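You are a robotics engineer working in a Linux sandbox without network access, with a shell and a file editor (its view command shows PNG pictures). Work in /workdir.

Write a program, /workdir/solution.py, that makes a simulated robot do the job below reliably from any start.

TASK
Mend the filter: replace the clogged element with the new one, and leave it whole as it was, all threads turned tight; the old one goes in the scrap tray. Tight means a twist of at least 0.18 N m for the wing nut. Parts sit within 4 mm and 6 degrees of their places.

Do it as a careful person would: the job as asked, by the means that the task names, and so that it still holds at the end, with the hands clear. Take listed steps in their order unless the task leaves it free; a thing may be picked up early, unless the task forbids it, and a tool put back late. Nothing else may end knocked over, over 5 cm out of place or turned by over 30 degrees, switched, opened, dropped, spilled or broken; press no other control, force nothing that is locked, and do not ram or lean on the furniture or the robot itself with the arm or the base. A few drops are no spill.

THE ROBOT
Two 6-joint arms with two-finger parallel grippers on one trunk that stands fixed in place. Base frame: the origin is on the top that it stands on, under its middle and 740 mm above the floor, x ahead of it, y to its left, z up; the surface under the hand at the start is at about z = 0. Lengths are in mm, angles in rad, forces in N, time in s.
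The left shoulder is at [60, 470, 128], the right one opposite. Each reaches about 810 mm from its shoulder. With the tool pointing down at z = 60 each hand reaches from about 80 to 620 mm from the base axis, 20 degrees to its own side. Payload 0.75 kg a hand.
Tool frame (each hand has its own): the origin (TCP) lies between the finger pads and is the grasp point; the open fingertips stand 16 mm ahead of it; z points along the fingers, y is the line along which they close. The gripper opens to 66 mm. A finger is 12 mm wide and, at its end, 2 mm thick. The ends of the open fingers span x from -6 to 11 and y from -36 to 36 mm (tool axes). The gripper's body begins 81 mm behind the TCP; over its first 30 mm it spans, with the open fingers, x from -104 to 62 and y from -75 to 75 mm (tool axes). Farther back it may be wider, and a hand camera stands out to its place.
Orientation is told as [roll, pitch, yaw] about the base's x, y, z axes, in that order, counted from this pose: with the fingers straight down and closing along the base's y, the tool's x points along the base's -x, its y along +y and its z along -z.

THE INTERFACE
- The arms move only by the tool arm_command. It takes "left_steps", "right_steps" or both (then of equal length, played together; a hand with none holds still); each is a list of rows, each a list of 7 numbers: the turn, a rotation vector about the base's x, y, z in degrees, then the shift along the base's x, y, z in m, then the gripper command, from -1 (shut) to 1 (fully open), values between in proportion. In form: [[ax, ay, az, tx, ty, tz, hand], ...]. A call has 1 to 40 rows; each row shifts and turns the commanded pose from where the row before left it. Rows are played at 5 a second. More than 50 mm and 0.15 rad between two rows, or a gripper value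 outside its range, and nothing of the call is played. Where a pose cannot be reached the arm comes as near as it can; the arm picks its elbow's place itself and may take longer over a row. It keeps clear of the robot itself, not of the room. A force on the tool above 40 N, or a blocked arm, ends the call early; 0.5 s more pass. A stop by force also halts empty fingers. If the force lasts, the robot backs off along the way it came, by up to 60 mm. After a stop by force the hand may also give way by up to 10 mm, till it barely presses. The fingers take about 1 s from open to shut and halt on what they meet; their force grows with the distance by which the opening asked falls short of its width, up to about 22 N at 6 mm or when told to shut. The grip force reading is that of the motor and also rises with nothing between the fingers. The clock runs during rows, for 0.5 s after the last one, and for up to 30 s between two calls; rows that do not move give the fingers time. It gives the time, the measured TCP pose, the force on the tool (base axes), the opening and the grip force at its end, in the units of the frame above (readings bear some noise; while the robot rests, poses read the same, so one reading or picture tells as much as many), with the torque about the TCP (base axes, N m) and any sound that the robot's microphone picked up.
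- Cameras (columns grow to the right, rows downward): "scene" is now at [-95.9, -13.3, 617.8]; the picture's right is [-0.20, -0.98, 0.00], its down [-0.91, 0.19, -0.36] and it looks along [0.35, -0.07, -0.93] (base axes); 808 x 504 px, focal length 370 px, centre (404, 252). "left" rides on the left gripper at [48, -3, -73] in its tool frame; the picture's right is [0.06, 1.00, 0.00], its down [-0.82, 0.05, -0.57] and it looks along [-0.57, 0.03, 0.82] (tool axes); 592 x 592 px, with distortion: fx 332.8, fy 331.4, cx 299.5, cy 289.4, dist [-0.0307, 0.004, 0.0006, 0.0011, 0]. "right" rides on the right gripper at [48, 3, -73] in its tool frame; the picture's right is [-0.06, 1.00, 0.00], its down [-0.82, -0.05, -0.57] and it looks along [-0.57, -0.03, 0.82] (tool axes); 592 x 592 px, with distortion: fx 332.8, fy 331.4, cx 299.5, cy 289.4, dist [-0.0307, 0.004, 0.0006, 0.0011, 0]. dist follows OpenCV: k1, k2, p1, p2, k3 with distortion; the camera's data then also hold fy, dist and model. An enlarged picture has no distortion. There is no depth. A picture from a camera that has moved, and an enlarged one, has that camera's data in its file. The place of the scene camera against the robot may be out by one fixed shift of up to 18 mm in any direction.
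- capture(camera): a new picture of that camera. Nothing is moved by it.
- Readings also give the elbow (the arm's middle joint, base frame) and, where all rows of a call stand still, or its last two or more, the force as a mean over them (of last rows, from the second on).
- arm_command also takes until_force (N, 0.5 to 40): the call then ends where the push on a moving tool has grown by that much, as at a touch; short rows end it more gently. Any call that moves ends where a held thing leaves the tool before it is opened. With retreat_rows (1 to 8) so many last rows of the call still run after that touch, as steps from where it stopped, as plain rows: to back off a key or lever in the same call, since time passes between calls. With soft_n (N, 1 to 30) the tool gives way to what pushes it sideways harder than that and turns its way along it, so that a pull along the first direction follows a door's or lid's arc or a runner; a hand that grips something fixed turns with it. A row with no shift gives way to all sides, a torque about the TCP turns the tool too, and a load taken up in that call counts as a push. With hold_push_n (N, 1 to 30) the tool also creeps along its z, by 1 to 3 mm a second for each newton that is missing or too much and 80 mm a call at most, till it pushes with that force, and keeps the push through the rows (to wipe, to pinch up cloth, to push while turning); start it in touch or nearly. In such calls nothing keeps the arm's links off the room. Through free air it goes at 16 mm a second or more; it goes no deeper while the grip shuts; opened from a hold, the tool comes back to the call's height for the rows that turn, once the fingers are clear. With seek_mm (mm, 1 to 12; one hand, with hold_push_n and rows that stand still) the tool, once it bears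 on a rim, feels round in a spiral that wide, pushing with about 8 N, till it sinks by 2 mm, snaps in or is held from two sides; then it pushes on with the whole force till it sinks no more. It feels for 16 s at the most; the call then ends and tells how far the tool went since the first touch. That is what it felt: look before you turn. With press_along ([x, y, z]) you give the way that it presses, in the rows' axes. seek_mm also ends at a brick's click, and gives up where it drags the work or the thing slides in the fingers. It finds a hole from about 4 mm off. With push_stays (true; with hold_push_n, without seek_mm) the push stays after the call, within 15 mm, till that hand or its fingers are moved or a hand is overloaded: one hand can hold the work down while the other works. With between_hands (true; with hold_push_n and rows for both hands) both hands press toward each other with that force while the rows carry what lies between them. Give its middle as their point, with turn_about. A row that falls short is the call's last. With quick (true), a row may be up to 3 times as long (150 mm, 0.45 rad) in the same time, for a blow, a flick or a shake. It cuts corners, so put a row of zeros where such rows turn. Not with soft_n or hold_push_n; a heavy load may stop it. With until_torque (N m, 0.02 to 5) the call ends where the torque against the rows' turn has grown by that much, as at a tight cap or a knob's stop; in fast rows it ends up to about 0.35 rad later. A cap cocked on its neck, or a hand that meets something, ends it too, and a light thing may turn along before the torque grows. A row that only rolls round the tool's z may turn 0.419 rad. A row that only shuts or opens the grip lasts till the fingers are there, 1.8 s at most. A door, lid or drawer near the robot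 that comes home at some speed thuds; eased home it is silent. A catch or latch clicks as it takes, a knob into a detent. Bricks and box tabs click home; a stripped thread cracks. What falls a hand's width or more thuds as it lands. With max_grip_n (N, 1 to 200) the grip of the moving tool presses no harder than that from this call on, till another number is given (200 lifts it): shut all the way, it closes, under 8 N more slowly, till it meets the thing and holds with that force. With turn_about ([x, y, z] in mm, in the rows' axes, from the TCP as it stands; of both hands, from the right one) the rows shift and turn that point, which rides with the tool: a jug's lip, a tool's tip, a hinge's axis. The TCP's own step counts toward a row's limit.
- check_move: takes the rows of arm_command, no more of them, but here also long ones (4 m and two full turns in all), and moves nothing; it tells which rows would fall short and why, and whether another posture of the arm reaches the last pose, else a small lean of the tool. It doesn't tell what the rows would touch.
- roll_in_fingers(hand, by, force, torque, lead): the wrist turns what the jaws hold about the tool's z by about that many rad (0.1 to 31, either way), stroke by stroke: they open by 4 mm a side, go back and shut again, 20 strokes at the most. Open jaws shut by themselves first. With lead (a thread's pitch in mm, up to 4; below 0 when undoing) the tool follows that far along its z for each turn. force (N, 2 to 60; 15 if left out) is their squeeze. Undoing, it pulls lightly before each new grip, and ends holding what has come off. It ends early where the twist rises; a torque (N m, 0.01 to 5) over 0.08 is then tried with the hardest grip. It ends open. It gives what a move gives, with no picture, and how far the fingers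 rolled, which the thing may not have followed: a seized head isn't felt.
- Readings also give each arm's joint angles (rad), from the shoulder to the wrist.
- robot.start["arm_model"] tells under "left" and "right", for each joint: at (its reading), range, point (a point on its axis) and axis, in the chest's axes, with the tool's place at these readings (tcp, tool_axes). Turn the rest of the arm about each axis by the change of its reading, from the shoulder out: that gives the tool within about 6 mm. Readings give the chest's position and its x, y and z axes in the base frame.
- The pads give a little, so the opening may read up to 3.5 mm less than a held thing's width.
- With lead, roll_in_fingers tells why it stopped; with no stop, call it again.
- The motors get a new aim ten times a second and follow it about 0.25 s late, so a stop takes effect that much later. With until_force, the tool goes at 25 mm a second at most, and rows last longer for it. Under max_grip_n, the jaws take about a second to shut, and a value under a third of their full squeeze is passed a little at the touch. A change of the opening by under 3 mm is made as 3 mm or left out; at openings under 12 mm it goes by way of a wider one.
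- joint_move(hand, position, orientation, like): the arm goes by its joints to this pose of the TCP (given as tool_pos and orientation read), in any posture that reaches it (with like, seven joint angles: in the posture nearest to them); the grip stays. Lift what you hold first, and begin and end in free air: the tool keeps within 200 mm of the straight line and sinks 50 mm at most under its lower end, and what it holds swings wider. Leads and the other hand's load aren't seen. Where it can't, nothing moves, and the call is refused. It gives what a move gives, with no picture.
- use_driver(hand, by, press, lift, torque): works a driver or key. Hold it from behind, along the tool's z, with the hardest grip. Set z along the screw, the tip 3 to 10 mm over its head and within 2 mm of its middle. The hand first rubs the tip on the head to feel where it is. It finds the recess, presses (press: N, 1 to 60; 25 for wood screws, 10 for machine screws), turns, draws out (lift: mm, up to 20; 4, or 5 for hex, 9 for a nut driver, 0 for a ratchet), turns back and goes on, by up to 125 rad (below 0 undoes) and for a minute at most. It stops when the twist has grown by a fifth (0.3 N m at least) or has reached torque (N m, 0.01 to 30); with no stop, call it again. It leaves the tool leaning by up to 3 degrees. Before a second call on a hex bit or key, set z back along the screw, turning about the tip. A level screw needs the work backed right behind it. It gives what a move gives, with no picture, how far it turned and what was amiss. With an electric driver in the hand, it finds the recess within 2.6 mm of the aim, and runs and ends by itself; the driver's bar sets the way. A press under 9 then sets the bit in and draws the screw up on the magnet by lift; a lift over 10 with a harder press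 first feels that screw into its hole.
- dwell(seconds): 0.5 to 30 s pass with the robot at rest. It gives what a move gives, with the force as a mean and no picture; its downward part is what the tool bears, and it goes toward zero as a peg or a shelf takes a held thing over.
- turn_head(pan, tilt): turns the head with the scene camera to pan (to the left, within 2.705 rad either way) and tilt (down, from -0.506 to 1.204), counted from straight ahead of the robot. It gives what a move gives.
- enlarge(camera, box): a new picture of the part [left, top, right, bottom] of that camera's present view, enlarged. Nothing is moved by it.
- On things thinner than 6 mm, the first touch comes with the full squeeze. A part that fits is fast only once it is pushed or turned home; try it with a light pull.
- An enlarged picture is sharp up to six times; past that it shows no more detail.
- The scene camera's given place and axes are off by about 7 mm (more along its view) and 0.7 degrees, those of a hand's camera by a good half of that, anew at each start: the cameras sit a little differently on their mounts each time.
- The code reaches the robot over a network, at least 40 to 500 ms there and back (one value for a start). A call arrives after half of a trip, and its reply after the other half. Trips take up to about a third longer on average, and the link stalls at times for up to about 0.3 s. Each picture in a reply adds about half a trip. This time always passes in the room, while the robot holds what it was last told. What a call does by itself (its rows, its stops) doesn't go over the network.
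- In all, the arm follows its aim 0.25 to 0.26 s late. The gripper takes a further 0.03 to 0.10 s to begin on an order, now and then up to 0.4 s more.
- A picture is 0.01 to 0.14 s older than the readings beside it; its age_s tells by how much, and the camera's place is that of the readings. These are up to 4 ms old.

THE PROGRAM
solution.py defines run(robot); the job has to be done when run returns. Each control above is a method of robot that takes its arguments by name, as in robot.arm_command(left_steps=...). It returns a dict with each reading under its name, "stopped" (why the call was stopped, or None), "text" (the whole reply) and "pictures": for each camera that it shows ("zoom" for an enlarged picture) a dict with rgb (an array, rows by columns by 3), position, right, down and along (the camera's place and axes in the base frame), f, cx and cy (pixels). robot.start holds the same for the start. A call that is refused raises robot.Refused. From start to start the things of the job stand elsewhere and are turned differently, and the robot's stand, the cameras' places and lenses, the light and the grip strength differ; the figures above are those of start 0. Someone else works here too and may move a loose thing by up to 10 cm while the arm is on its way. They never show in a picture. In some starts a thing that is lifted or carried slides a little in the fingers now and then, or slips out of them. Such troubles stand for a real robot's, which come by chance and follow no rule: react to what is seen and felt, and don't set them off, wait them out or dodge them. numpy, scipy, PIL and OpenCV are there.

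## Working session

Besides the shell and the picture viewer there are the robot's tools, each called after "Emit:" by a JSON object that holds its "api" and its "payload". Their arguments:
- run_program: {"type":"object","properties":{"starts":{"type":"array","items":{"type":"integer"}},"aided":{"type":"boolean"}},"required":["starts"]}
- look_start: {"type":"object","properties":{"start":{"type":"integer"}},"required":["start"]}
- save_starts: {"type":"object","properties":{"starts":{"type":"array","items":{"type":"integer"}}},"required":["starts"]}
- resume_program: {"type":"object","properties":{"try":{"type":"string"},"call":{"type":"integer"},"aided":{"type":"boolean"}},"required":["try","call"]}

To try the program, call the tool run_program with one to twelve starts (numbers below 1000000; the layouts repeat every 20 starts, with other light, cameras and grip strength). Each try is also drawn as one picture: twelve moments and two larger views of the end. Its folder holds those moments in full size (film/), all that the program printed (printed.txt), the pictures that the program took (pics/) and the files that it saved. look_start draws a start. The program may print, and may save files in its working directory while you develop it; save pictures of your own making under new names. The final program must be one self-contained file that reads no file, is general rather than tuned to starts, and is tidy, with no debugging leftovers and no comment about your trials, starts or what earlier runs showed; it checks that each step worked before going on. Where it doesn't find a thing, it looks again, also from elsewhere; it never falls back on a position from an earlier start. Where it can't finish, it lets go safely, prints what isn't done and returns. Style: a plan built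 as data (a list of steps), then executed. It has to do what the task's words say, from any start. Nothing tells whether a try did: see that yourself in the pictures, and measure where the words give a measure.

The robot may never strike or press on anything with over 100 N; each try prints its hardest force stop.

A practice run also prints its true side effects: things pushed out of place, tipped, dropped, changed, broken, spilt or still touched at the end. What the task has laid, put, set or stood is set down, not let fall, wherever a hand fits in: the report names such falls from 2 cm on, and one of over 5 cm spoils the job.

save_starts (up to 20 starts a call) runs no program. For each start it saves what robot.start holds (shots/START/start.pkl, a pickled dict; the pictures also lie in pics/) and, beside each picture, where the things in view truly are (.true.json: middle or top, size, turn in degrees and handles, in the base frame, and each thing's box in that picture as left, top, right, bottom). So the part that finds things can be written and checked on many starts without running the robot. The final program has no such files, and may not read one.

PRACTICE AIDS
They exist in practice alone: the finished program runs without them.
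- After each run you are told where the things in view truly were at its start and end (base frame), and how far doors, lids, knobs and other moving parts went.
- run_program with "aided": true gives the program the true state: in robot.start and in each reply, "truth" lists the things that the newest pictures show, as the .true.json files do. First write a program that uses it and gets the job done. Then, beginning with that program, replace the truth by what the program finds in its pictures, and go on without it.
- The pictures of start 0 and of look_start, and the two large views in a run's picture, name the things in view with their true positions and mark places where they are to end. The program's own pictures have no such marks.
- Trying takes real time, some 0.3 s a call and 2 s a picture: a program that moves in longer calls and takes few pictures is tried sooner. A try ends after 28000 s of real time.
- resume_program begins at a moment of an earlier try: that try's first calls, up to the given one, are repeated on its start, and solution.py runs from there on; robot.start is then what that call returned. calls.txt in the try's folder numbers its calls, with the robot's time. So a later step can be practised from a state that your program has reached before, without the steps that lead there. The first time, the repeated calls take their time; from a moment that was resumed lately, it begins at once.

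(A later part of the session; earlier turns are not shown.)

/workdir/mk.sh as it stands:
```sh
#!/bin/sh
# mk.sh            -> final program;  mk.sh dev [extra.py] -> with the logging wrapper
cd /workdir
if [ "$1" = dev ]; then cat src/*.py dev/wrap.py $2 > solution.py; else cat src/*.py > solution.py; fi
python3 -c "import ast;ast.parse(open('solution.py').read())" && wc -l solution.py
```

Emit:
{"api": "run_program", "payload": {"starts": [55,56,57,58,59,60,61,62,63,64,65,66]}}

```text
start 55: the program ran to its end; ended at 772 s after 502 calls; force stops 0; side effects: none; picture: runs/025_start55/film.png
truly, at the start (base frame, mm): new element middle [268.0, -185.0, 33.0], turned 78.0 degrees; filter cover middle [300.0, -50.0, 110.0], turned -90.0 degrees; wing nut middle [300.0, -50.0, 156.0], turned -90.0 degrees; scrap tray top [300.0, 220.0, 4.0], turned -90.0 degrees; diesel filter leaflet middle [513.0, -111.0, 133.0], turned -84.0 degrees; scrap tray middle [300.0, 220.0, 15.0], turned -90.0 degrees
truly, at the end (base frame, mm): new element middle [300.0, -51.0, 73.0], turned 94.0 degrees; filter cover middle [300.0, -50.0, 110.0], turned -91.0 degrees; wing nut middle [300.0, -50.0, 156.0], turned 31.0 degrees; clogged element middle [307.0, 217.0, 37.0], turned -69.0 degrees; scrap tray top [300.0, 220.0, 4.0], turned -90.0 degrees; scrap tray middle [300.0, 220.0, 15.0], turned -90.0 degrees
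get the hands' cameras ready
look over the bench
unscrew the wing nut
take the cover off
take the spring off
put the clogged element in the scrap tray
fit the new element
put the spring back
put the cover back
put the wing nut on
tighten the wing nut
take the hands clear
Done: the filter is mended.

start 56: the program ran to its end; ended at 935 s after 626 calls; force stops 0; side effects: none; picture: runs/025_start56/film.png
truly, at the start (base frame, mm): new element middle [190.0, -188.0, 33.0], turned -71.0 degrees; filter cover middle [350.0, -50.0, 110.0], turned -90.0 degrees; wing nut middle [350.0, -50.0, 156.0], turned -90.0 degrees; scrap tray top [350.0, 220.0, 4.0], turned -90.0 degrees; scrap tray middle [350.0, 220.0, 15.0], turned -90.0 degrees; diesel filter leaflet middle [563.0, -16.0, 133.0], turned -89.0 degrees
truly, at the end (base frame, mm): filter cover middle [350.0, -49.0, 110.0], turned -91.0 degrees; wing nut middle [350.0, -50.0, 156.0], turned 127.0 degrees; clogged element middle [356.0, 217.0, 37.0], turned -73.0 degrees; scrap tray top [350.0, 220.0, 4.0], turned -90.0 degrees; scrap tray middle [350.0, 220.0, 15.0], turned -90.0 degrees
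get the hands' cameras ready
look over the bench
unscrew the wing nut
  the filter is not seen from the hand
  the hand met something on its way
  the wing nut has slipped out of the fingers
take the cover off
take the spring off
put the clogged element in the scrap tray
fit the new element
put the spring back
put the cover back
put the wing nut on
  the wing nut has slipped out of the fingers
tighten the wing nut
take the hands clear
Done: the filter is mended.

start 57: the program ran to its end; ended at 751 s after 505 calls; force stops 0; side effects: none; picture: runs/025_start57/film.png
truly, at the start (base frame, mm): new element middle [122.0, -128.0, 33.0], turned -46.0 degrees; filter cover middle [200.0, 0.0, 110.0], turned -90.0 degrees; wing nut middle [200.0, 0.0, 156.0], turned -90.0 degrees; scrap tray top [200.0, 270.0, 4.0], turned -90.0 degrees; scrap tray middle [200.0, 270.0, 15.0], turned -90.0 degrees; fuel filter box middle [520.0, -455.0, 45.0], turned -93.0 degrees; fuel filter box middle [510.0, -550.0, 45.0], turned -85.0 degrees; diesel filter leaflet middle [416.0, -118.0, 133.0], turned -90.0 degrees
truly, at the end (base frame, mm): filter cover middle [200.0, 0.0, 110.0], turned -91.0 degrees; wing nut middle [200.0, 0.0, 156.0], turned -104.0 degrees; clogged element middle [199.0, 269.0, 37.0], turned -64.0 degrees; scrap tray top [200.0, 270.0, 4.0], turned -90.0 degrees; scrap tray middle [200.0, 270.0, 15.0], turned -90.0 degrees; spray can middle [510.0, 560.0, 100.0], turned -90.0 degrees; fuel filter box middle [520.0, -455.0, 45.0], turned -93.0 degrees
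get the hands' cameras ready
look over the bench
unscrew the wing nut
take the cover off
take the spring off
put the clogged element in the scrap tray
fit the new element
  the new element is not where it was
put the spring back
put the cover back
put the wing nut on
tighten the wing nut
take the hands clear
Done: the filter is mended.

start 58: the program ran to its end; ended at 735 s after 465 calls; force stops 0; side effects: none; picture: runs/025_start58/film.png
truly, at the start (base frame, mm): new element middle [271.0, -183.0, 33.0], turned 34.0 degrees; filter cover middle [250.0, -50.0, 110.0], turned -90.0 degrees; wing nut middle [250.0, -50.0, 156.0], turned -90.0 degrees; scrap tray top [250.0, 220.0, 4.0], turned -90.0 degrees; diesel filter leaflet middle [479.0, -20.0, 133.0], turned -91.0 degrees; scrap tray middle [250.0, 220.0, 15.0], turned -90.0 degrees
truly, at the end (base frame, mm): new element middle [250.0, -49.0, 73.0], turned -26.0 degrees; filter cover middle [250.0, -50.0, 110.0], turned -91.0 degrees; wing nut middle [250.0, -50.0, 156.0], turned 46.0 degrees; clogged element middle [252.0, 216.0, 37.0], turned -60.0 degrees; scrap tray top [250.0, 220.0, 4.0], turned -90.0 degrees; scrap tray middle [250.0, 220.0, 15.0], turned -90.0 degrees; spray can middle [560.0, 510.0, 100.0], turned -90.0 degrees
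get the hands' cameras ready
look over the bench
unscrew the wing nut
take the cover off
take the spring off
put the clogged element in the scrap tray
fit the new element
put the spring back
put the cover back
put the wing nut on
tighten the wing nut
take the hands clear
Done: the filter is mended.

start 59: the program ran to its end; ended at 771 s after 488 calls; force stops 0; side effects: none; picture: runs/025_start59/film.png
truly, at the start (base frame, mm): new element middle [154.0, -323.0, 33.0], turned -74.0 degrees; filter cover middle [200.0, 0.0, 110.0], turned -90.0 degrees; wing nut middle [200.0, 0.0, 156.0], turned -90.0 degrees; scrap tray top [200.0, 270.0, 4.0], turned -90.0 degrees; diesel filter leaflet middle [455.0, -123.0, 133.0], turned -90.0 degrees; scrap tray middle [200.0, 270.0, 15.0], turned -90.0 degrees; fuel filter box middle [520.0, -455.0, 45.0], turned -93.0 degrees
truly, at the end (base frame, mm): filter cover middle [199.0, 0.0, 110.0], turned -91.0 degrees; wing nut middle [200.0, 0.0, 156.0], turned 48.0 degrees; clogged element middle [199.0, 273.0, 37.0], turned -75.0 degrees; scrap tray top [200.0, 270.0, 4.0], turned -90.0 degrees; scrap tray middle [200.0, 270.0, 15.0], turned -90.0 degrees; spray can middle [510.0, 560.0, 100.0], turned -90.0 degrees; fuel filter box middle [520.0, -455.0, 45.0], turned -93.0 degrees; fuel filter box middle [510.0, -550.0, 45.0], turned -85.0 degrees
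get the hands' cameras ready
look over the bench
unscrew the wing nut
take the cover off
take the spring off
put the clogged element in the scrap tray
fit the new element
put the spring back
put the cover back
put the wing nut on
tighten the wing nut
take the hands clear
Done: the filter is mended.

start 60: the program ran to its end; ended at 746 s after 528 calls; force stops 0; side effects: none; picture: runs/025_start60/film.png
truly, at the start (base frame, mm): new element middle [42.0, -318.0, 33.0], turned 135.0 degrees; filter cover middle [150.0, -100.0, 110.0], turned -90.0 degrees; wing nut middle [150.0, -100.0, 156.0], turned -90.0 degrees; scrap tray top [150.0, 170.0, 4.0], turned -90.0 degrees; spray can middle [460.0, 460.0, 100.0], turned -90.0 degrees; diesel filter leaflet middle [363.0, -208.0, 133.0], turned -81.0 degrees; fuel filter box middle [470.0, -555.0, 45.0], turned -93.0 degrees; fuel filter box middle [460.0, -650.0, 45.0], turned -85.0 degrees
truly, at the end (base frame, mm): filter cover middle [149.0, -100.0, 110.0], turned -91.0 degrees; wing nut middle [150.0, -100.0, 156.0], turned -120.0 degrees; clogged element middle [151.0, 163.0, 37.0], turned -91.0 degrees; spray can middle [460.0, 460.0, 100.0], turned -90.0 degrees; diesel filter leaflet middle [363.0, -208.0, 133.0], turned -81.0 degrees; fuel filter box middle [470.0, -555.0, 45.0], turned -93.0 degrees; scrap tray middle [150.0, 170.0, 15.0], turned -90.0 degrees; fuel filter box middle [460.0, -650.0, 45.0], turned -85.0 degrees
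get the hands' cameras ready
look over the bench
unscrew the wing nut
take the cover off
take the spring off
put the clogged element in the scrap tray
fit the new element
put the spring back
put the cover back
put the wing nut on
tighten the wing nut
take the hands clear
Done: the filter is mended.

start 61: the program ran to its end; ended at 746 s after 510 calls; force stops 0; side effects: none; picture: runs/025_start61/film.png
truly, at the start (base frame, mm): new element middle [141.0, -156.0, 33.0], turned 17.0 degrees; filter cover middle [150.0, 0.0, 110.0], turned -90.0 degrees; wing nut middle [150.0, 0.0, 156.0], turned -90.0 degrees; scrap tray top [150.0, 270.0, 4.0], turned -90.0 degrees; diesel filter leaflet middle [385.0, -85.0, 133.0], turned -89.0 degrees; scrap tray middle [150.0, 270.0, 15.0], turned -90.0 degrees
truly, at the end (base frame, mm): new element middle [149.0, 0.0, 73.0], turned 13.0 degrees; filter cover middle [150.0, 0.0, 110.0], turned -91.0 degrees; wing nut middle [150.0, 0.0, 156.0], turned 48.0 degrees; clogged element middle [152.0, 269.0, 37.0], turned -74.0 degrees; scrap tray top [150.0, 270.0, 4.0], turned -90.0 degrees; scrap tray middle [150.0, 270.0, 15.0], turned -90.0 degrees; spray can middle [460.0, 560.0, 100.0], turned -90.0 degrees; fuel filter box middle [470.0, -455.0, 45.0], turned -93.0 degrees; fuel filter box middle [460.0, -550.0, 45.0], turned -85.0 degrees
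get the hands' cameras ready
look over the bench
unscrew the wing nut
take the cover off
  the cover has slipped out of the fingers
take the spring off
put the clogged element in the scrap tray
fit the new element
put the spring back
put the cover back
  the cover is not where it was
put the wing nut on
tighten the wing nut
take the hands clear
Done: the filter is mended.

start 62: the program ran to its end; ended at 881 s after 496 calls; force stops 0; side effects: none; picture: runs/025_start62/film.png
truly, at the start (base frame, mm): new element middle [194.0, -181.0, 33.0], turned -36.0 degrees; filter cover middle [250.0, 100.0, 110.0], turned -90.0 degrees; wing nut middle [250.0, 100.0, 156.0], turned -90.0 degrees; scrap tray top [250.0, 370.0, 4.0], turned -90.0 degrees; scrap tray middle [250.0, 370.0, 15.0], turned -90.0 degrees; fuel filter box middle [560.0, -450.0, 45.0], turned -85.0 degrees; fuel filter box middle [570.0, -355.0, 45.0], turned -93.0 degrees; diesel filter leaflet middle [452.0, 42.0, 133.0], turned -80.0 degrees; spray can middle [560.0, 660.0, 100.0], turned -90.0 degrees
truly, at the end (base frame, mm): filter cover middle [250.0, 100.0, 110.0], turned -91.0 degrees; wing nut middle [250.0, 100.0, 156.0], turned -87.0 degrees; clogged element middle [252.0, 372.0, 37.0], turned -58.0 degrees; scrap tray top [250.0, 370.0, 4.0], turned -90.0 degrees; scrap tray middle [250.0, 370.0, 15.0], turned -90.0 degrees
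get the hands' cameras ready
look over the bench
unscrew the wing nut
take the cover off
take the spring off
put the clogged element in the scrap tray
fit the new element
  the new element has slipped out of the fingers
put the spring back
put the cover back
put the wing nut on
tighten the wing nut
take the hands clear
Done: the filter is mended.

start 63: the program ran to its end; ended at 905 s after 510 calls; force stops 0; side effects: none; picture: runs/025_start63/film.png
truly, at the start (base frame, mm): new element middle [151.0, -200.0, 33.0], turned -95.0 degrees; filter cover middle [150.0, 0.0, 110.0], turned -90.0 degrees; wing nut middle [150.0, 0.0, 156.0], turned -90.0 degrees; scrap tray top [150.0, 270.0, 4.0], turned -90.0 degrees; diesel filter leaflet middle [374.0, 65.0, 133.0], turned -80.0 degrees; scrap tray middle [150.0, 270.0, 15.0], turned -90.0 degrees
truly, at the end (base frame, mm): new element middle [149.0, -1.0, 73.0], turned -94.0 degrees; filter cover middle [149.0, 0.0, 110.0], turned -91.0 degrees; wing nut middle [150.0, 0.0, 156.0], turned -120.0 degrees; clogged element middle [153.0, 270.0, 37.0], turned -89.0 degrees; scrap tray top [150.0, 270.0, 4.0], turned -90.0 degrees; scrap tray middle [150.0, 270.0, 15.0], turned -90.0 degrees; spray can middle [460.0, 560.0, 100.0], turned -90.0 degrees; fuel filter box middle [470.0, -455.0, 45.0], turned -93.0 degrees; fuel filter box middle [460.0, -550.0, 45.0], turned -85.0 degrees
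get the hands' cameras ready
look over the bench
unscrew the wing nut
  the filter is not seen from the hand
take the cover off
take the spring off
put the clogged element in the scrap tray
fit the new element
put the spring back
put the cover back
put the wing nut on
tighten the wing nut
take the hands clear
Done: the filter is mended.

start 64: the program ran to its end; ended at 784 s after 502 calls; force stops 0; side effects: none; picture: runs/025_start64/film.png
truly, at the start (base frame, mm): new element middle [105.0, -48.0, 33.0], turned 96.0 degrees; filter cover middle [250.0, 0.0, 110.0], turned -90.0 degrees; wing nut middle [250.0, 0.0, 156.0], turned -90.0 degrees; scrap tray top [250.0, 270.0, 4.0], turned -90.0 degrees; scrap tray middle [250.0, 270.0, 15.0], turned -90.0 degrees; fuel filter box middle [570.0, -455.0, 45.0], turned -93.0 degrees; fuel filter box middle [560.0, -550.0, 45.0], turned -85.0 degrees; diesel filter leaflet middle [468.0, -83.0, 133.0], turned -102.0 degrees
truly, at the end (base frame, mm): filter cover middle [250.0, 0.0, 110.0], turned 166.0 degrees; wing nut middle [250.0, 0.0, 156.0], turned 61.0 degrees; clogged element middle [250.0, 269.0, 37.0], turned -64.0 degrees; scrap tray top [250.0, 270.0, 4.0], turned -90.0 degrees; scrap tray middle [250.0, 270.0, 15.0], turned -90.0 degrees
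get the hands' cameras ready
look over the bench
unscrew the wing nut
take the cover off
take the spring off
put the clogged element in the scrap tray
fit the new element
put the spring back
put the cover back
put the wing nut on
tighten the wing nut
take the hands clear
Done: the filter is mended.

start 65: the program ran to its end; ended at 794 s after 557 calls; force stops 0; side effects: none; picture: runs/025_start65/film.png
truly, at the start (base frame, mm): new element middle [166.0, -89.0, 33.0], turned -88.0 degrees; filter cover middle [250.0, 0.0, 110.0], turned -90.0 degrees; wing nut middle [250.0, 0.0, 156.0], turned -90.0 degrees; scrap tray top [250.0, 270.0, 4.0], turned -90.0 degrees; scrap tray middle [250.0, 270.0, 15.0], turned -90.0 degrees; diesel filter leaflet middle [415.0, -36.0, 133.0], turned -88.0 degrees; fuel filter box middle [570.0, -455.0, 45.0], turned -93.0 degrees; fuel filter box middle [560.0, -550.0, 45.0], turned -85.0 degrees
truly, at the end (base frame, mm): filter cover middle [250.0, 0.0, 110.0], turned -109.0 degrees; wing nut middle [250.0, 0.0, 156.0], turned 104.0 degrees; clogged element middle [250.0, 269.0, 37.0], turned -61.0 degrees; scrap tray top [250.0, 270.0, 4.0], turned -90.0 degrees; scrap tray middle [250.0, 270.0, 15.0], turned -90.0 degrees
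get the hands' cameras ready
look over the bench
unscrew the wing nut
take the cover off
take the spring off
put the clogged element in the scrap tray
fit the new element
put the spring back
put the cover back
  the arm does not reach so far
put the wing nut on
tighten the wing nut
take the hands clear
Done: the filter is mended.

start 66: the program ran to its end; ended at 715 s after 472 calls; force stops 0; side effects: none; picture: runs/025_start66/film.png
truly, at the start (base frame, mm): new element middle [357.0, -138.0, 33.0], turned 122.0 degrees; filter cover middle [250.0, 50.0, 110.0], turned -90.0 degrees; wing nut middle [250.0, 50.0, 156.0], turned -90.0 degrees; scrap tray top [250.0, 320.0, 4.0], turned -90.0 degrees; scrap tray middle [250.0, 320.0, 15.0], turned -90.0 degrees; diesel filter leaflet middle [514.0, 73.0, 133.0], turned -89.0 degrees; fuel filter box middle [560.0, -500.0, 45.0], turned -85.0 degrees; fuel filter box middle [570.0, -405.0, 45.0], turned -93.0 degrees
truly, at the end (base frame, mm): new element middle [251.0, 50.0, 73.0], turned 149.0 degrees; filter cover middle [250.0, 50.0, 110.0], turned -90.0 degrees; wing nut middle [250.0, 50.0, 156.0], turned 92.0 degrees; clogged element middle [250.0, 320.0, 37.0], turned -60.0 degrees; scrap tray top [250.0, 320.0, 4.0], turned -90.0 degrees; scrap tray middle [250.0, 320.0, 15.0], turned -90.0 degrees
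get the hands' cameras ready
look over the bench
unscrew the wing nut
  the fingers did not shut on the wing nut
take the cover off
take the spring off
put the clogged element in the scrap tray
fit the new element
put the spring back
put the cover back
put the wing nut on
tighten the wing nut
take the hands clear
Done: the filter is mended.
```

View /workdir/runs/025_start56/film.png

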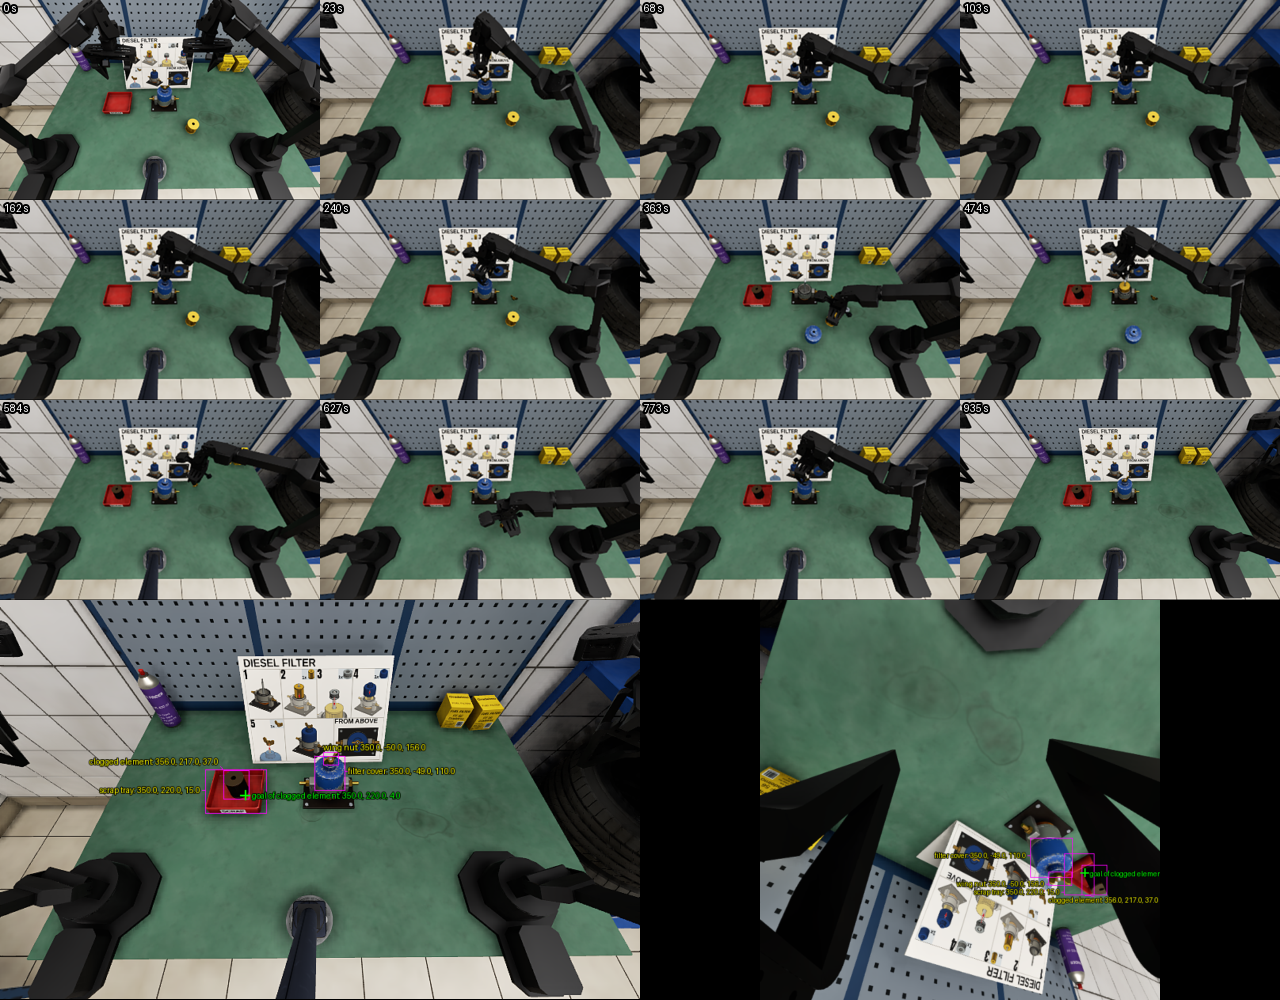

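```bash
cd /workdir && ls runs/025_start56 && head -90 runs/025_start56/calls.txt | cut -c1-220; cat runs/025_start56/printed.txt
```

```text
calls.txt
film
film.png
pics
printed.txt
solution.py
1 1.9 s joint_move
2 2.0 s enlarge
3 4.1 s joint_move
4 4.2 s enlarge
5 5.5 s turn_head
6 5.6 s capture
7 5.8 s enlarge
8 6.4 s capture
9 6.6 s capture
10 6.9 s enlarge
11 7.2 s capture
12 7.5 s enlarge
13 7.9 s capture
14 8.1 s enlarge
15 14.7 s arm_command
16 14.8 s enlarge
17 23.4 s arm_command
18 23.6 s enlarge
19 25.8 s arm_command
20 26.8 s arm_command
21 27.0 s enlarge
22 28.7 s arm_command
23 29.9 s arm_command
24 31.2 s arm_command
25 32.2 s arm_command
26 32.4 s enlarge
27 32.9 s enlarge
28 34.2 s arm_command
29 36.1 s arm_command
30 37.0 s arm_command
31 39.4 s arm_command
32 41.1 s arm_command
33 43.5 s arm_command
34 43.7 s enlarge
35 45.1 s arm_command
36 46.1 s arm_command
37 47.8 s arm_command
38 48.6 s arm_command
39 51.1 s arm_command
40 52.7 s arm_command
41 55.1 s arm_command
42 55.3 s enlarge
43 56.7 s arm_command
44 57.7 s arm_command
45 59.4 s arm_command
46 60.2 s arm_command
47 62.6 s arm_command
48 64.3 s arm_command
49 66.7 s arm_command
50 66.8 s enlarge
51 68.3 s arm_command
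52 69.3 s arm_command
53 70.4 s arm_command
54 71.4 s arm_command
55 73.1 s arm_command
56 73.9 s arm_command
57 76.3 s arm_command
58 78.0 s arm_command
59 80.4 s arm_command
60 80.6 s enlarge
61 82.0 s arm_command
62 83.0 s arm_command
63 84.7 s arm_command
64 85.5 s arm_command
65 87.9 s arm_command
66 89.6 s arm_command
67 92.0 s arm_command
68 92.2 s enlarge
69 94.2 s arm_command
70 95.1 s arm_command
71 97.5 s arm_command
72 99.2 s arm_command
73 101.7 s arm_command
74 101.9 s enlarge
75 103.2 s arm_command
76 104.9 s arm_command
77 105.7 s arm_command
78 108.2 s arm_command
79 109.8 s arm_command
80 112.3 s arm_command
81 112.5 s enlarge
82 113.8 s arm_command
83 115.5 s arm_command
84 116.3 s arm_command
85 118.8 s arm_command
86 120.4 s arm_command
87 122.9 s arm_command
88 123.0 s enlarge
89 124.5 s arm_command
90 126.3 s arm_command
get the hands' cameras ready
look over the bench
unscrew the wing nut
  the filter is not seen from the hand
  the hand met something on its way
  the wing nut has slipped out of the fingers
take the cover off
take the spring off
put the clogged element in the scrap tray
fit the new element
put the spring back
put the cover back
put the wing nut on
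  the wing nut has slipped out of the fingers
tighten the wing nut
take the hands clear
Done: the filter is mended.
```

```bash
cd /workdir && cp solution.py /workdir/dev/final_v1.py && sh mk.sh dev
```

```text
1930 solution.py
```

Emit:
{"api": "run_program", "payload": {"starts": [56,63,65,66,67,68,69,70,71,72,73,74], "aided": true}}

```text
start 56: the program ran to its end; ended at 911 s after 606 calls; force stops 1, the hardest at 40 N; side effects: none; picture: runs/026_start56/film.png
truly, at the start (base frame, mm): new element middle [190.0, -188.0, 33.0], turned -71.0 degrees; filter cover middle [350.0, -50.0, 110.0], turned -90.0 degrees; wing nut middle [350.0, -50.0, 156.0], turned -90.0 degrees; scrap tray top [350.0, 220.0, 4.0], turned -90.0 degrees; scrap tray middle [350.0, 220.0, 15.0], turned -90.0 degrees; diesel filter leaflet middle [563.0, -16.0, 133.0], turned -89.0 degrees
truly, at the end (base frame, mm): filter cover middle [350.0, -50.0, 110.0], turned -90.0 degrees; wing nut middle [350.0, -50.0, 156.0], turned -132.0 degrees; clogged element middle [354.0, 219.0, 37.0], turned -74.0 degrees; scrap tray top [350.0, 220.0, 4.0], turned -90.0 degrees; scrap tray middle [350.0, 220.0, 15.0], turned -90.0 degrees
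[16]   the filter is not seen from the hand
[174]   the wing nut has slipped out of the fingers
[404] ! way_out wing nut [270.  -93.5  12. ] ('right', array([267.4, -54.7,  19.2]), 42, 165) [-19.4 -72.4   0. ]
[541] ! twist_home False M 0.08 friction 0.10
[601] ! twist_home True M 0.57 friction 0.10
[606] Done: the filter is mended.
[606] END calls 606 sim 911.3 real 781 cpu 39

start 63: the program ran to its end; ended at 912 s after 509 calls; force stops 0; side effects: none; picture: runs/026_start63/film.png
truly, at the start (base frame, mm): new element middle [151.0, -200.0, 33.0], turned -95.0 degrees; filter cover middle [150.0, 0.0, 110.0], turned -90.0 degrees; wing nut middle [150.0, 0.0, 156.0], turned -90.0 degrees; scrap tray top [150.0, 270.0, 4.0], turned -90.0 degrees; diesel filter leaflet middle [374.0, 65.0, 133.0], turned -80.0 degrees; scrap tray middle [150.0, 270.0, 15.0], turned -90.0 degrees
truly, at the end (base frame, mm): new element middle [151.0, 0.0, 73.0], turned -96.0 degrees; filter cover middle [150.0, 0.0, 110.0], turned -92.0 degrees; wing nut middle [150.0, 0.0, 156.0], turned 61.0 degrees; clogged element middle [151.0, 271.0, 37.0], turned -93.0 degrees; scrap tray top [150.0, 270.0, 4.0], turned -90.0 degrees; scrap tray middle [150.0, 270.0, 15.0], turned -90.0 degrees; spray can middle [460.0, 560.0, 100.0], turned -90.0 degrees; fuel filter box middle [470.0, -455.0, 45.0], turned -93.0 degrees; fuel filter box middle [460.0, -550.0, 45.0], turned -85.0 degrees
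[16]   the filter is not seen from the hand
[179]   the fingers did not shut on the spring
[504] ! twist_home True M 0.59 friction 0.12
[509] Done: the filter is mended.
[509] END calls 509 sim 912.0 real 760 cpu 29

start 65: the program ran to its end; ended at 702 s after 499 calls; force stops 0; side effects: none; picture: runs/026_start65/film.png
truly, at the start (base frame, mm): new element middle [166.0, -89.0, 33.0], turned -88.0 degrees; filter cover middle [250.0, 0.0, 110.0], turned -90.0 degrees; wing nut middle [250.0, 0.0, 156.0], turned -90.0 degrees; scrap tray top [250.0, 270.0, 4.0], turned -90.0 degrees; scrap tray middle [250.0, 270.0, 15.0], turned -90.0 degrees; diesel filter leaflet middle [415.0, -36.0, 133.0], turned -88.0 degrees; fuel filter box middle [570.0, -455.0, 45.0], turned -93.0 degrees; fuel filter box middle [560.0, -550.0, 45.0], turned -85.0 degrees
truly, at the end (base frame, mm): filter cover middle [250.0, 0.0, 110.0], turned -89.0 degrees; wing nut middle [250.0, 0.0, 156.0], turned -75.0 degrees; clogged element middle [252.0, 266.0, 37.0], turned -61.0 degrees; scrap tray top [250.0, 270.0, 4.0], turned -90.0 degrees; scrap tray middle [250.0, 270.0, 15.0], turned -90.0 degrees
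[494] ! twist_home True M 0.6 friction 0.11
[499] Done: the filter is mended.
[499] END calls 499 sim 702.1 real 627 cpu 27

start 66: the program ran to its end; ended at 770 s after 519 calls; force stops 0; side effects: none; picture: runs/026_start66/film.png
truly, at the start (base frame, mm): new element middle [357.0, -138.0, 33.0], turned 122.0 degrees; filter cover middle [250.0, 50.0, 110.0], turned -90.0 degrees; wing nut middle [250.0, 50.0, 156.0], turned -90.0 degrees; scrap tray top [250.0, 320.0, 4.0], turned -90.0 degrees; scrap tray middle [250.0, 320.0, 15.0], turned -90.0 degrees; diesel filter leaflet middle [514.0, 73.0, 133.0], turned -89.0 degrees; fuel filter box middle [560.0, -500.0, 45.0], turned -85.0 degrees; fuel filter box middle [570.0, -405.0, 45.0], turned -93.0 degrees
truly, at the end (base frame, mm): new element middle [252.0, 50.0, 73.0], turned 149.0 degrees; filter cover middle [249.0, 50.0, 110.0], turned -90.0 degrees; wing nut middle [250.0, 50.0, 156.0], turned -100.0 degrees; clogged element middle [249.0, 321.0, 37.0], turned -60.0 degrees; scrap tray top [250.0, 320.0, 4.0], turned -90.0 degrees; scrap tray middle [250.0, 320.0, 15.0], turned -90.0 degrees
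[25]   the fingers did not shut on the wing nut
[514] ! twist_home True M 0.5 friction 0.10
[519] Done: the filter is mended.
[519] END calls 519 sim 770.3 real 683 cpu 31

start 67: the program ran to its end; ended at 797 s after 491 calls; force stops 0; side effects: none; picture: runs/026_start67/film.png
truly, at the start (base frame, mm): new element middle [81.0, -256.0, 33.0], turned 36.0 degrees; filter cover middle [200.0, 0.0, 110.0], turned -90.0 degrees; wing nut middle [200.0, 0.0, 156.0], turned -90.0 degrees; scrap tray top [200.0, 270.0, 4.0], turned -90.0 degrees; diesel filter leaflet middle [390.0, -93.0, 133.0], turned -79.0 degrees; scrap tray middle [200.0, 270.0, 15.0], turned -90.0 degrees
truly, at the end (base frame, mm): filter cover middle [199.0, 0.0, 110.0], turned -89.0 degrees; wing nut middle [200.0, 0.0, 156.0], turned 48.0 degrees; clogged element middle [200.0, 271.0, 37.0], turned -75.0 degrees; scrap tray top [200.0, 270.0, 4.0], turned -90.0 degrees; scrap tray middle [200.0, 270.0, 15.0], turned -90.0 degrees; spray can middle [510.0, 560.0, 100.0], turned -90.0 degrees; fuel filter box middle [520.0, -455.0, 45.0], turned -93.0 degrees; fuel filter box middle [510.0, -550.0, 45.0], turned -85.0 degrees
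[486] ! twist_home True M 0.5 friction 0.11
[491] Done: the filter is mended.
[491] END calls 491 sim 797.2 real 717 cpu 29

start 68: the program ran to its end; ended at 675 s after 446 calls; force stops 0; side effects: none; picture: runs/026_start68/film.png
truly, at the start (base frame, mm): new element middle [324.0, -44.0, 33.0], turned 72.0 degrees; filter cover middle [300.0, 100.0, 110.0], turned -90.0 degrees; wing nut middle [300.0, 100.0, 156.0], turned -90.0 degrees; scrap tray top [300.0, 370.0, 4.0], turned -90.0 degrees; scrap tray middle [300.0, 370.0, 15.0], turned -90.0 degrees; fuel filter box middle [610.0, -450.0, 45.0], turned -85.0 degrees; diesel filter leaflet middle [536.0, 14.0, 133.0], turned -98.0 degrees; fuel filter box middle [620.0, -355.0, 45.0], turned -93.0 degrees
truly, at the end (base frame, mm): filter cover middle [300.0, 100.0, 110.0], turned -90.0 degrees; wing nut middle [300.0, 100.0, 156.0], turned -86.0 degrees; clogged element middle [301.0, 365.0, 37.0], turned -60.0 degrees; scrap tray top [300.0, 370.0, 4.0], turned -90.0 degrees; scrap tray middle [300.0, 370.0, 15.0], turned -90.0 degrees
[441] ! twist_home True M 0.49 friction 0.11
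[446] Done: the filter is mended.
[446] END calls 446 sim 675.3 real 620 cpu 26

start 69: the program ran to its end; ended at 741 s after 485 calls; force stops 0; side effects: none; picture: runs/026_start69/film.png
truly, at the start (base frame, mm): new element middle [343.0, -67.0, 33.0], turned 56.0 degrees; filter cover middle [250.0, 0.0, 110.0], turned -90.0 degrees; wing nut middle [250.0, 0.0, 156.0], turned -90.0 degrees; scrap tray top [250.0, 270.0, 4.0], turned -90.0 degrees; scrap tray middle [250.0, 270.0, 15.0], turned -90.0 degrees; fuel filter box middle [570.0, -455.0, 45.0], turned -93.0 degrees; fuel filter box middle [560.0, -550.0, 45.0], turned -85.0 degrees; diesel filter leaflet middle [500.0, -21.0, 133.0], turned -89.0 degrees
truly, at the end (base frame, mm): new element middle [251.0, 2.0, 73.0], turned 116.0 degrees; filter cover middle [250.0, 0.0, 110.0], turned -91.0 degrees; wing nut middle [250.0, 0.0, 156.0], turned -72.0 degrees; clogged element middle [250.0, 270.0, 37.0], turned -76.0 degrees; scrap tray top [250.0, 270.0, 4.0], turned -90.0 degrees; scrap tray middle [250.0, 270.0, 15.0], turned -90.0 degrees
[147]   the cover has slipped out of the fingers
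[480] ! twist_home True M 0.48 friction 0.09
[485] Done: the filter is mended.
[485] END calls 485 sim 741.0 real 648 cpu 27

start 70: the program ran to its end; ended at 786 s after 453 calls; force stops 0; side effects: none; picture: runs/026_start70/film.png
truly, at the start (base frame, mm): new element middle [274.0, -215.0, 33.0], turned 24.0 degrees; filter cover middle [250.0, -50.0, 110.0], turned -90.0 degrees; wing nut middle [250.0, -50.0, 156.0], turned -90.0 degrees; scrap tray top [250.0, 220.0, 4.0], turned -90.0 degrees; diesel filter leaflet middle [464.0, 16.0, 133.0], turned -86.0 degrees; scrap tray middle [250.0, 220.0, 15.0], turned -90.0 degrees
truly, at the end (base frame, mm): new element middle [249.0, -49.0, 73.0], turned 25.0 degrees; filter cover middle [251.0, -50.0, 110.0], turned -90.0 degrees; wing nut middle [250.0, -50.0, 156.0], turned 61.0 degrees; clogged element middle [253.0, 221.0, 37.0], turned -75.0 degrees; scrap tray top [250.0, 220.0, 4.0], turned -90.0 degrees; scrap tray middle [250.0, 220.0, 15.0], turned -90.0 degrees; spray can middle [560.0, 510.0, 100.0], turned -90.0 degrees
[448] ! twist_home True M 0.54 friction 0.12
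[453] Done: the filter is mended.
[453] END calls 453 sim 785.9 real 683 cpu 29

start 71: the program ran to its end; ended at 786 s after 484 calls; force stops 0; side effects: none; picture: runs/026_start71/film.png
truly, at the start (base frame, mm): new element middle [105.0, -238.0, 33.0], turned 90.0 degrees; filter cover middle [200.0, 0.0, 110.0], turned -90.0 degrees; wing nut middle [200.0, 0.0, 156.0], turned -90.0 degrees; scrap tray top [200.0, 270.0, 4.0], turned -90.0 degrees; diesel filter leaflet middle [454.0, -115.0, 133.0], turned -92.0 degrees; scrap tray middle [200.0, 270.0, 15.0], turned -90.0 degrees
truly, at the end (base frame, mm): filter cover middle [200.0, 1.0, 110.0], turned -90.0 degrees; wing nut middle [200.0, 0.0, 156.0], turned -117.0 degrees; clogged element middle [201.0, 269.0, 37.0], turned -76.0 degrees; scrap tray top [200.0, 270.0, 4.0], turned -90.0 degrees; scrap tray middle [200.0, 270.0, 15.0], turned -90.0 degrees; spray can middle [510.0, 560.0, 100.0], turned -90.0 degrees; fuel filter box middle [520.0, -455.0, 45.0], turned -93.0 degrees
[479] ! twist_home True M 0.48 friction 0.11
[484] Done: the filter is mended.
[484] END calls 484 sim 785.8 real 685 cpu 29

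start 72: the program ran to its end; ended at 988 s after 571 calls; force stops 0; side effects: none; picture: runs/026_start72/film.png
truly, at the start (base frame, mm): new element middle [46.0, -91.0, 33.0], turned -7.0 degrees; filter cover middle [200.0, 0.0, 110.0], turned -90.0 degrees; wing nut middle [200.0, 0.0, 156.0], turned -90.0 degrees; scrap tray top [200.0, 270.0, 4.0], turned -90.0 degrees; scrap tray middle [200.0, 270.0, 15.0], turned -90.0 degrees; fuel filter box middle [520.0, -455.0, 45.0], turned -93.0 degrees; fuel filter box middle [510.0, -550.0, 45.0], turned -85.0 degrees; diesel filter leaflet middle [429.0, -109.0, 133.0], turned -81.0 degrees
truly, at the end (base frame, mm): filter cover middle [200.0, 0.0, 110.0], turned -78.0 degrees; wing nut middle [200.0, 0.0, 156.0], turned -105.0 degrees; clogged element middle [199.0, 271.0, 37.0], turned -79.0 degrees; scrap tray top [200.0, 270.0, 4.0], turned -90.0 degrees; scrap tray middle [200.0, 270.0, 15.0], turned -90.0 degrees; spray can middle [510.0, 560.0, 100.0], turned -90.0 degrees; fuel filter box middle [520.0, -455.0, 45.0], turned -93.0 degrees
[359]   the arm does not reach so far
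[566] ! twist_home True M 0.51 friction 0.11
[571] Done: the filter is mended.
[571] END calls 571 sim 987.4 real 862 cpu 30

start 73: the program ran to its end; ended at 764 s after 526 calls; force stops 0; side effects: none; picture: runs/026_start73/film.png
truly, at the start (base frame, mm): new element middle [160.0, -169.0, 33.0], turned -84.0 degrees; filter cover middle [300.0, -100.0, 110.0], turned -90.0 degrees; wing nut middle [300.0, -100.0, 156.0], turned -90.0 degrees; scrap tray top [300.0, 170.0, 4.0], turned -90.0 degrees; diesel filter leaflet middle [524.0, -84.0, 133.0], turned -101.0 degrees; spray can middle [610.0, 460.0, 100.0], turned -90.0 degrees; scrap tray middle [300.0, 170.0, 15.0], turned -90.0 degrees
truly, at the end (base frame, mm): filter cover middle [299.0, -101.0, 110.0], turned -90.0 degrees; wing nut middle [300.0, -100.0, 156.0], turned 19.0 degrees; clogged element middle [309.0, 168.0, 37.0], turned -15.0 degrees; scrap tray top [300.0, 170.0, 4.0], turned -90.0 degrees; scrap tray middle [300.0, 170.0, 15.0], turned -90.0 degrees
[521] ! twist_home True M 0.5 friction 0.10
[526] Done: the filter is mended.
[526] END calls 526 sim 763.6 real 688 cpu 32

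start 74: the program ran to its end; ended at 913 s after 504 calls; force stops 0; side effects: none; picture: runs/026_start74/film.png
truly, at the start (base frame, mm): new element middle [266.0, -226.0, 33.0], turned 0.0 degrees; filter cover middle [350.0, -50.0, 110.0], turned -90.0 degrees; wing nut middle [350.0, -50.0, 156.0], turned -90.0 degrees; scrap tray top [350.0, 220.0, 4.0], turned -90.0 degrees; scrap tray middle [350.0, 220.0, 15.0], turned -90.0 degrees; diesel filter leaflet middle [593.0, 45.0, 133.0], turned -87.0 degrees
truly, at the end (base frame, mm): new element middle [350.0, -51.0, 73.0], turned 14.0 degrees; filter cover middle [350.0, -49.0, 110.0], turned -90.0 degrees; wing nut middle [350.0, -50.0, 156.0], turned -148.0 degrees; clogged element middle [351.0, 218.0, 37.0], turned -60.0 degrees; scrap tray top [350.0, 220.0, 4.0], turned -90.0 degrees; scrap tray middle [350.0, 220.0, 15.0], turned -90.0 degrees
[499] ! twist_home True M 0.47 friction 0.10
[504] Done: the filter is mended.
[504] END calls 504 sim 912.5 real 758 cpu 29
```

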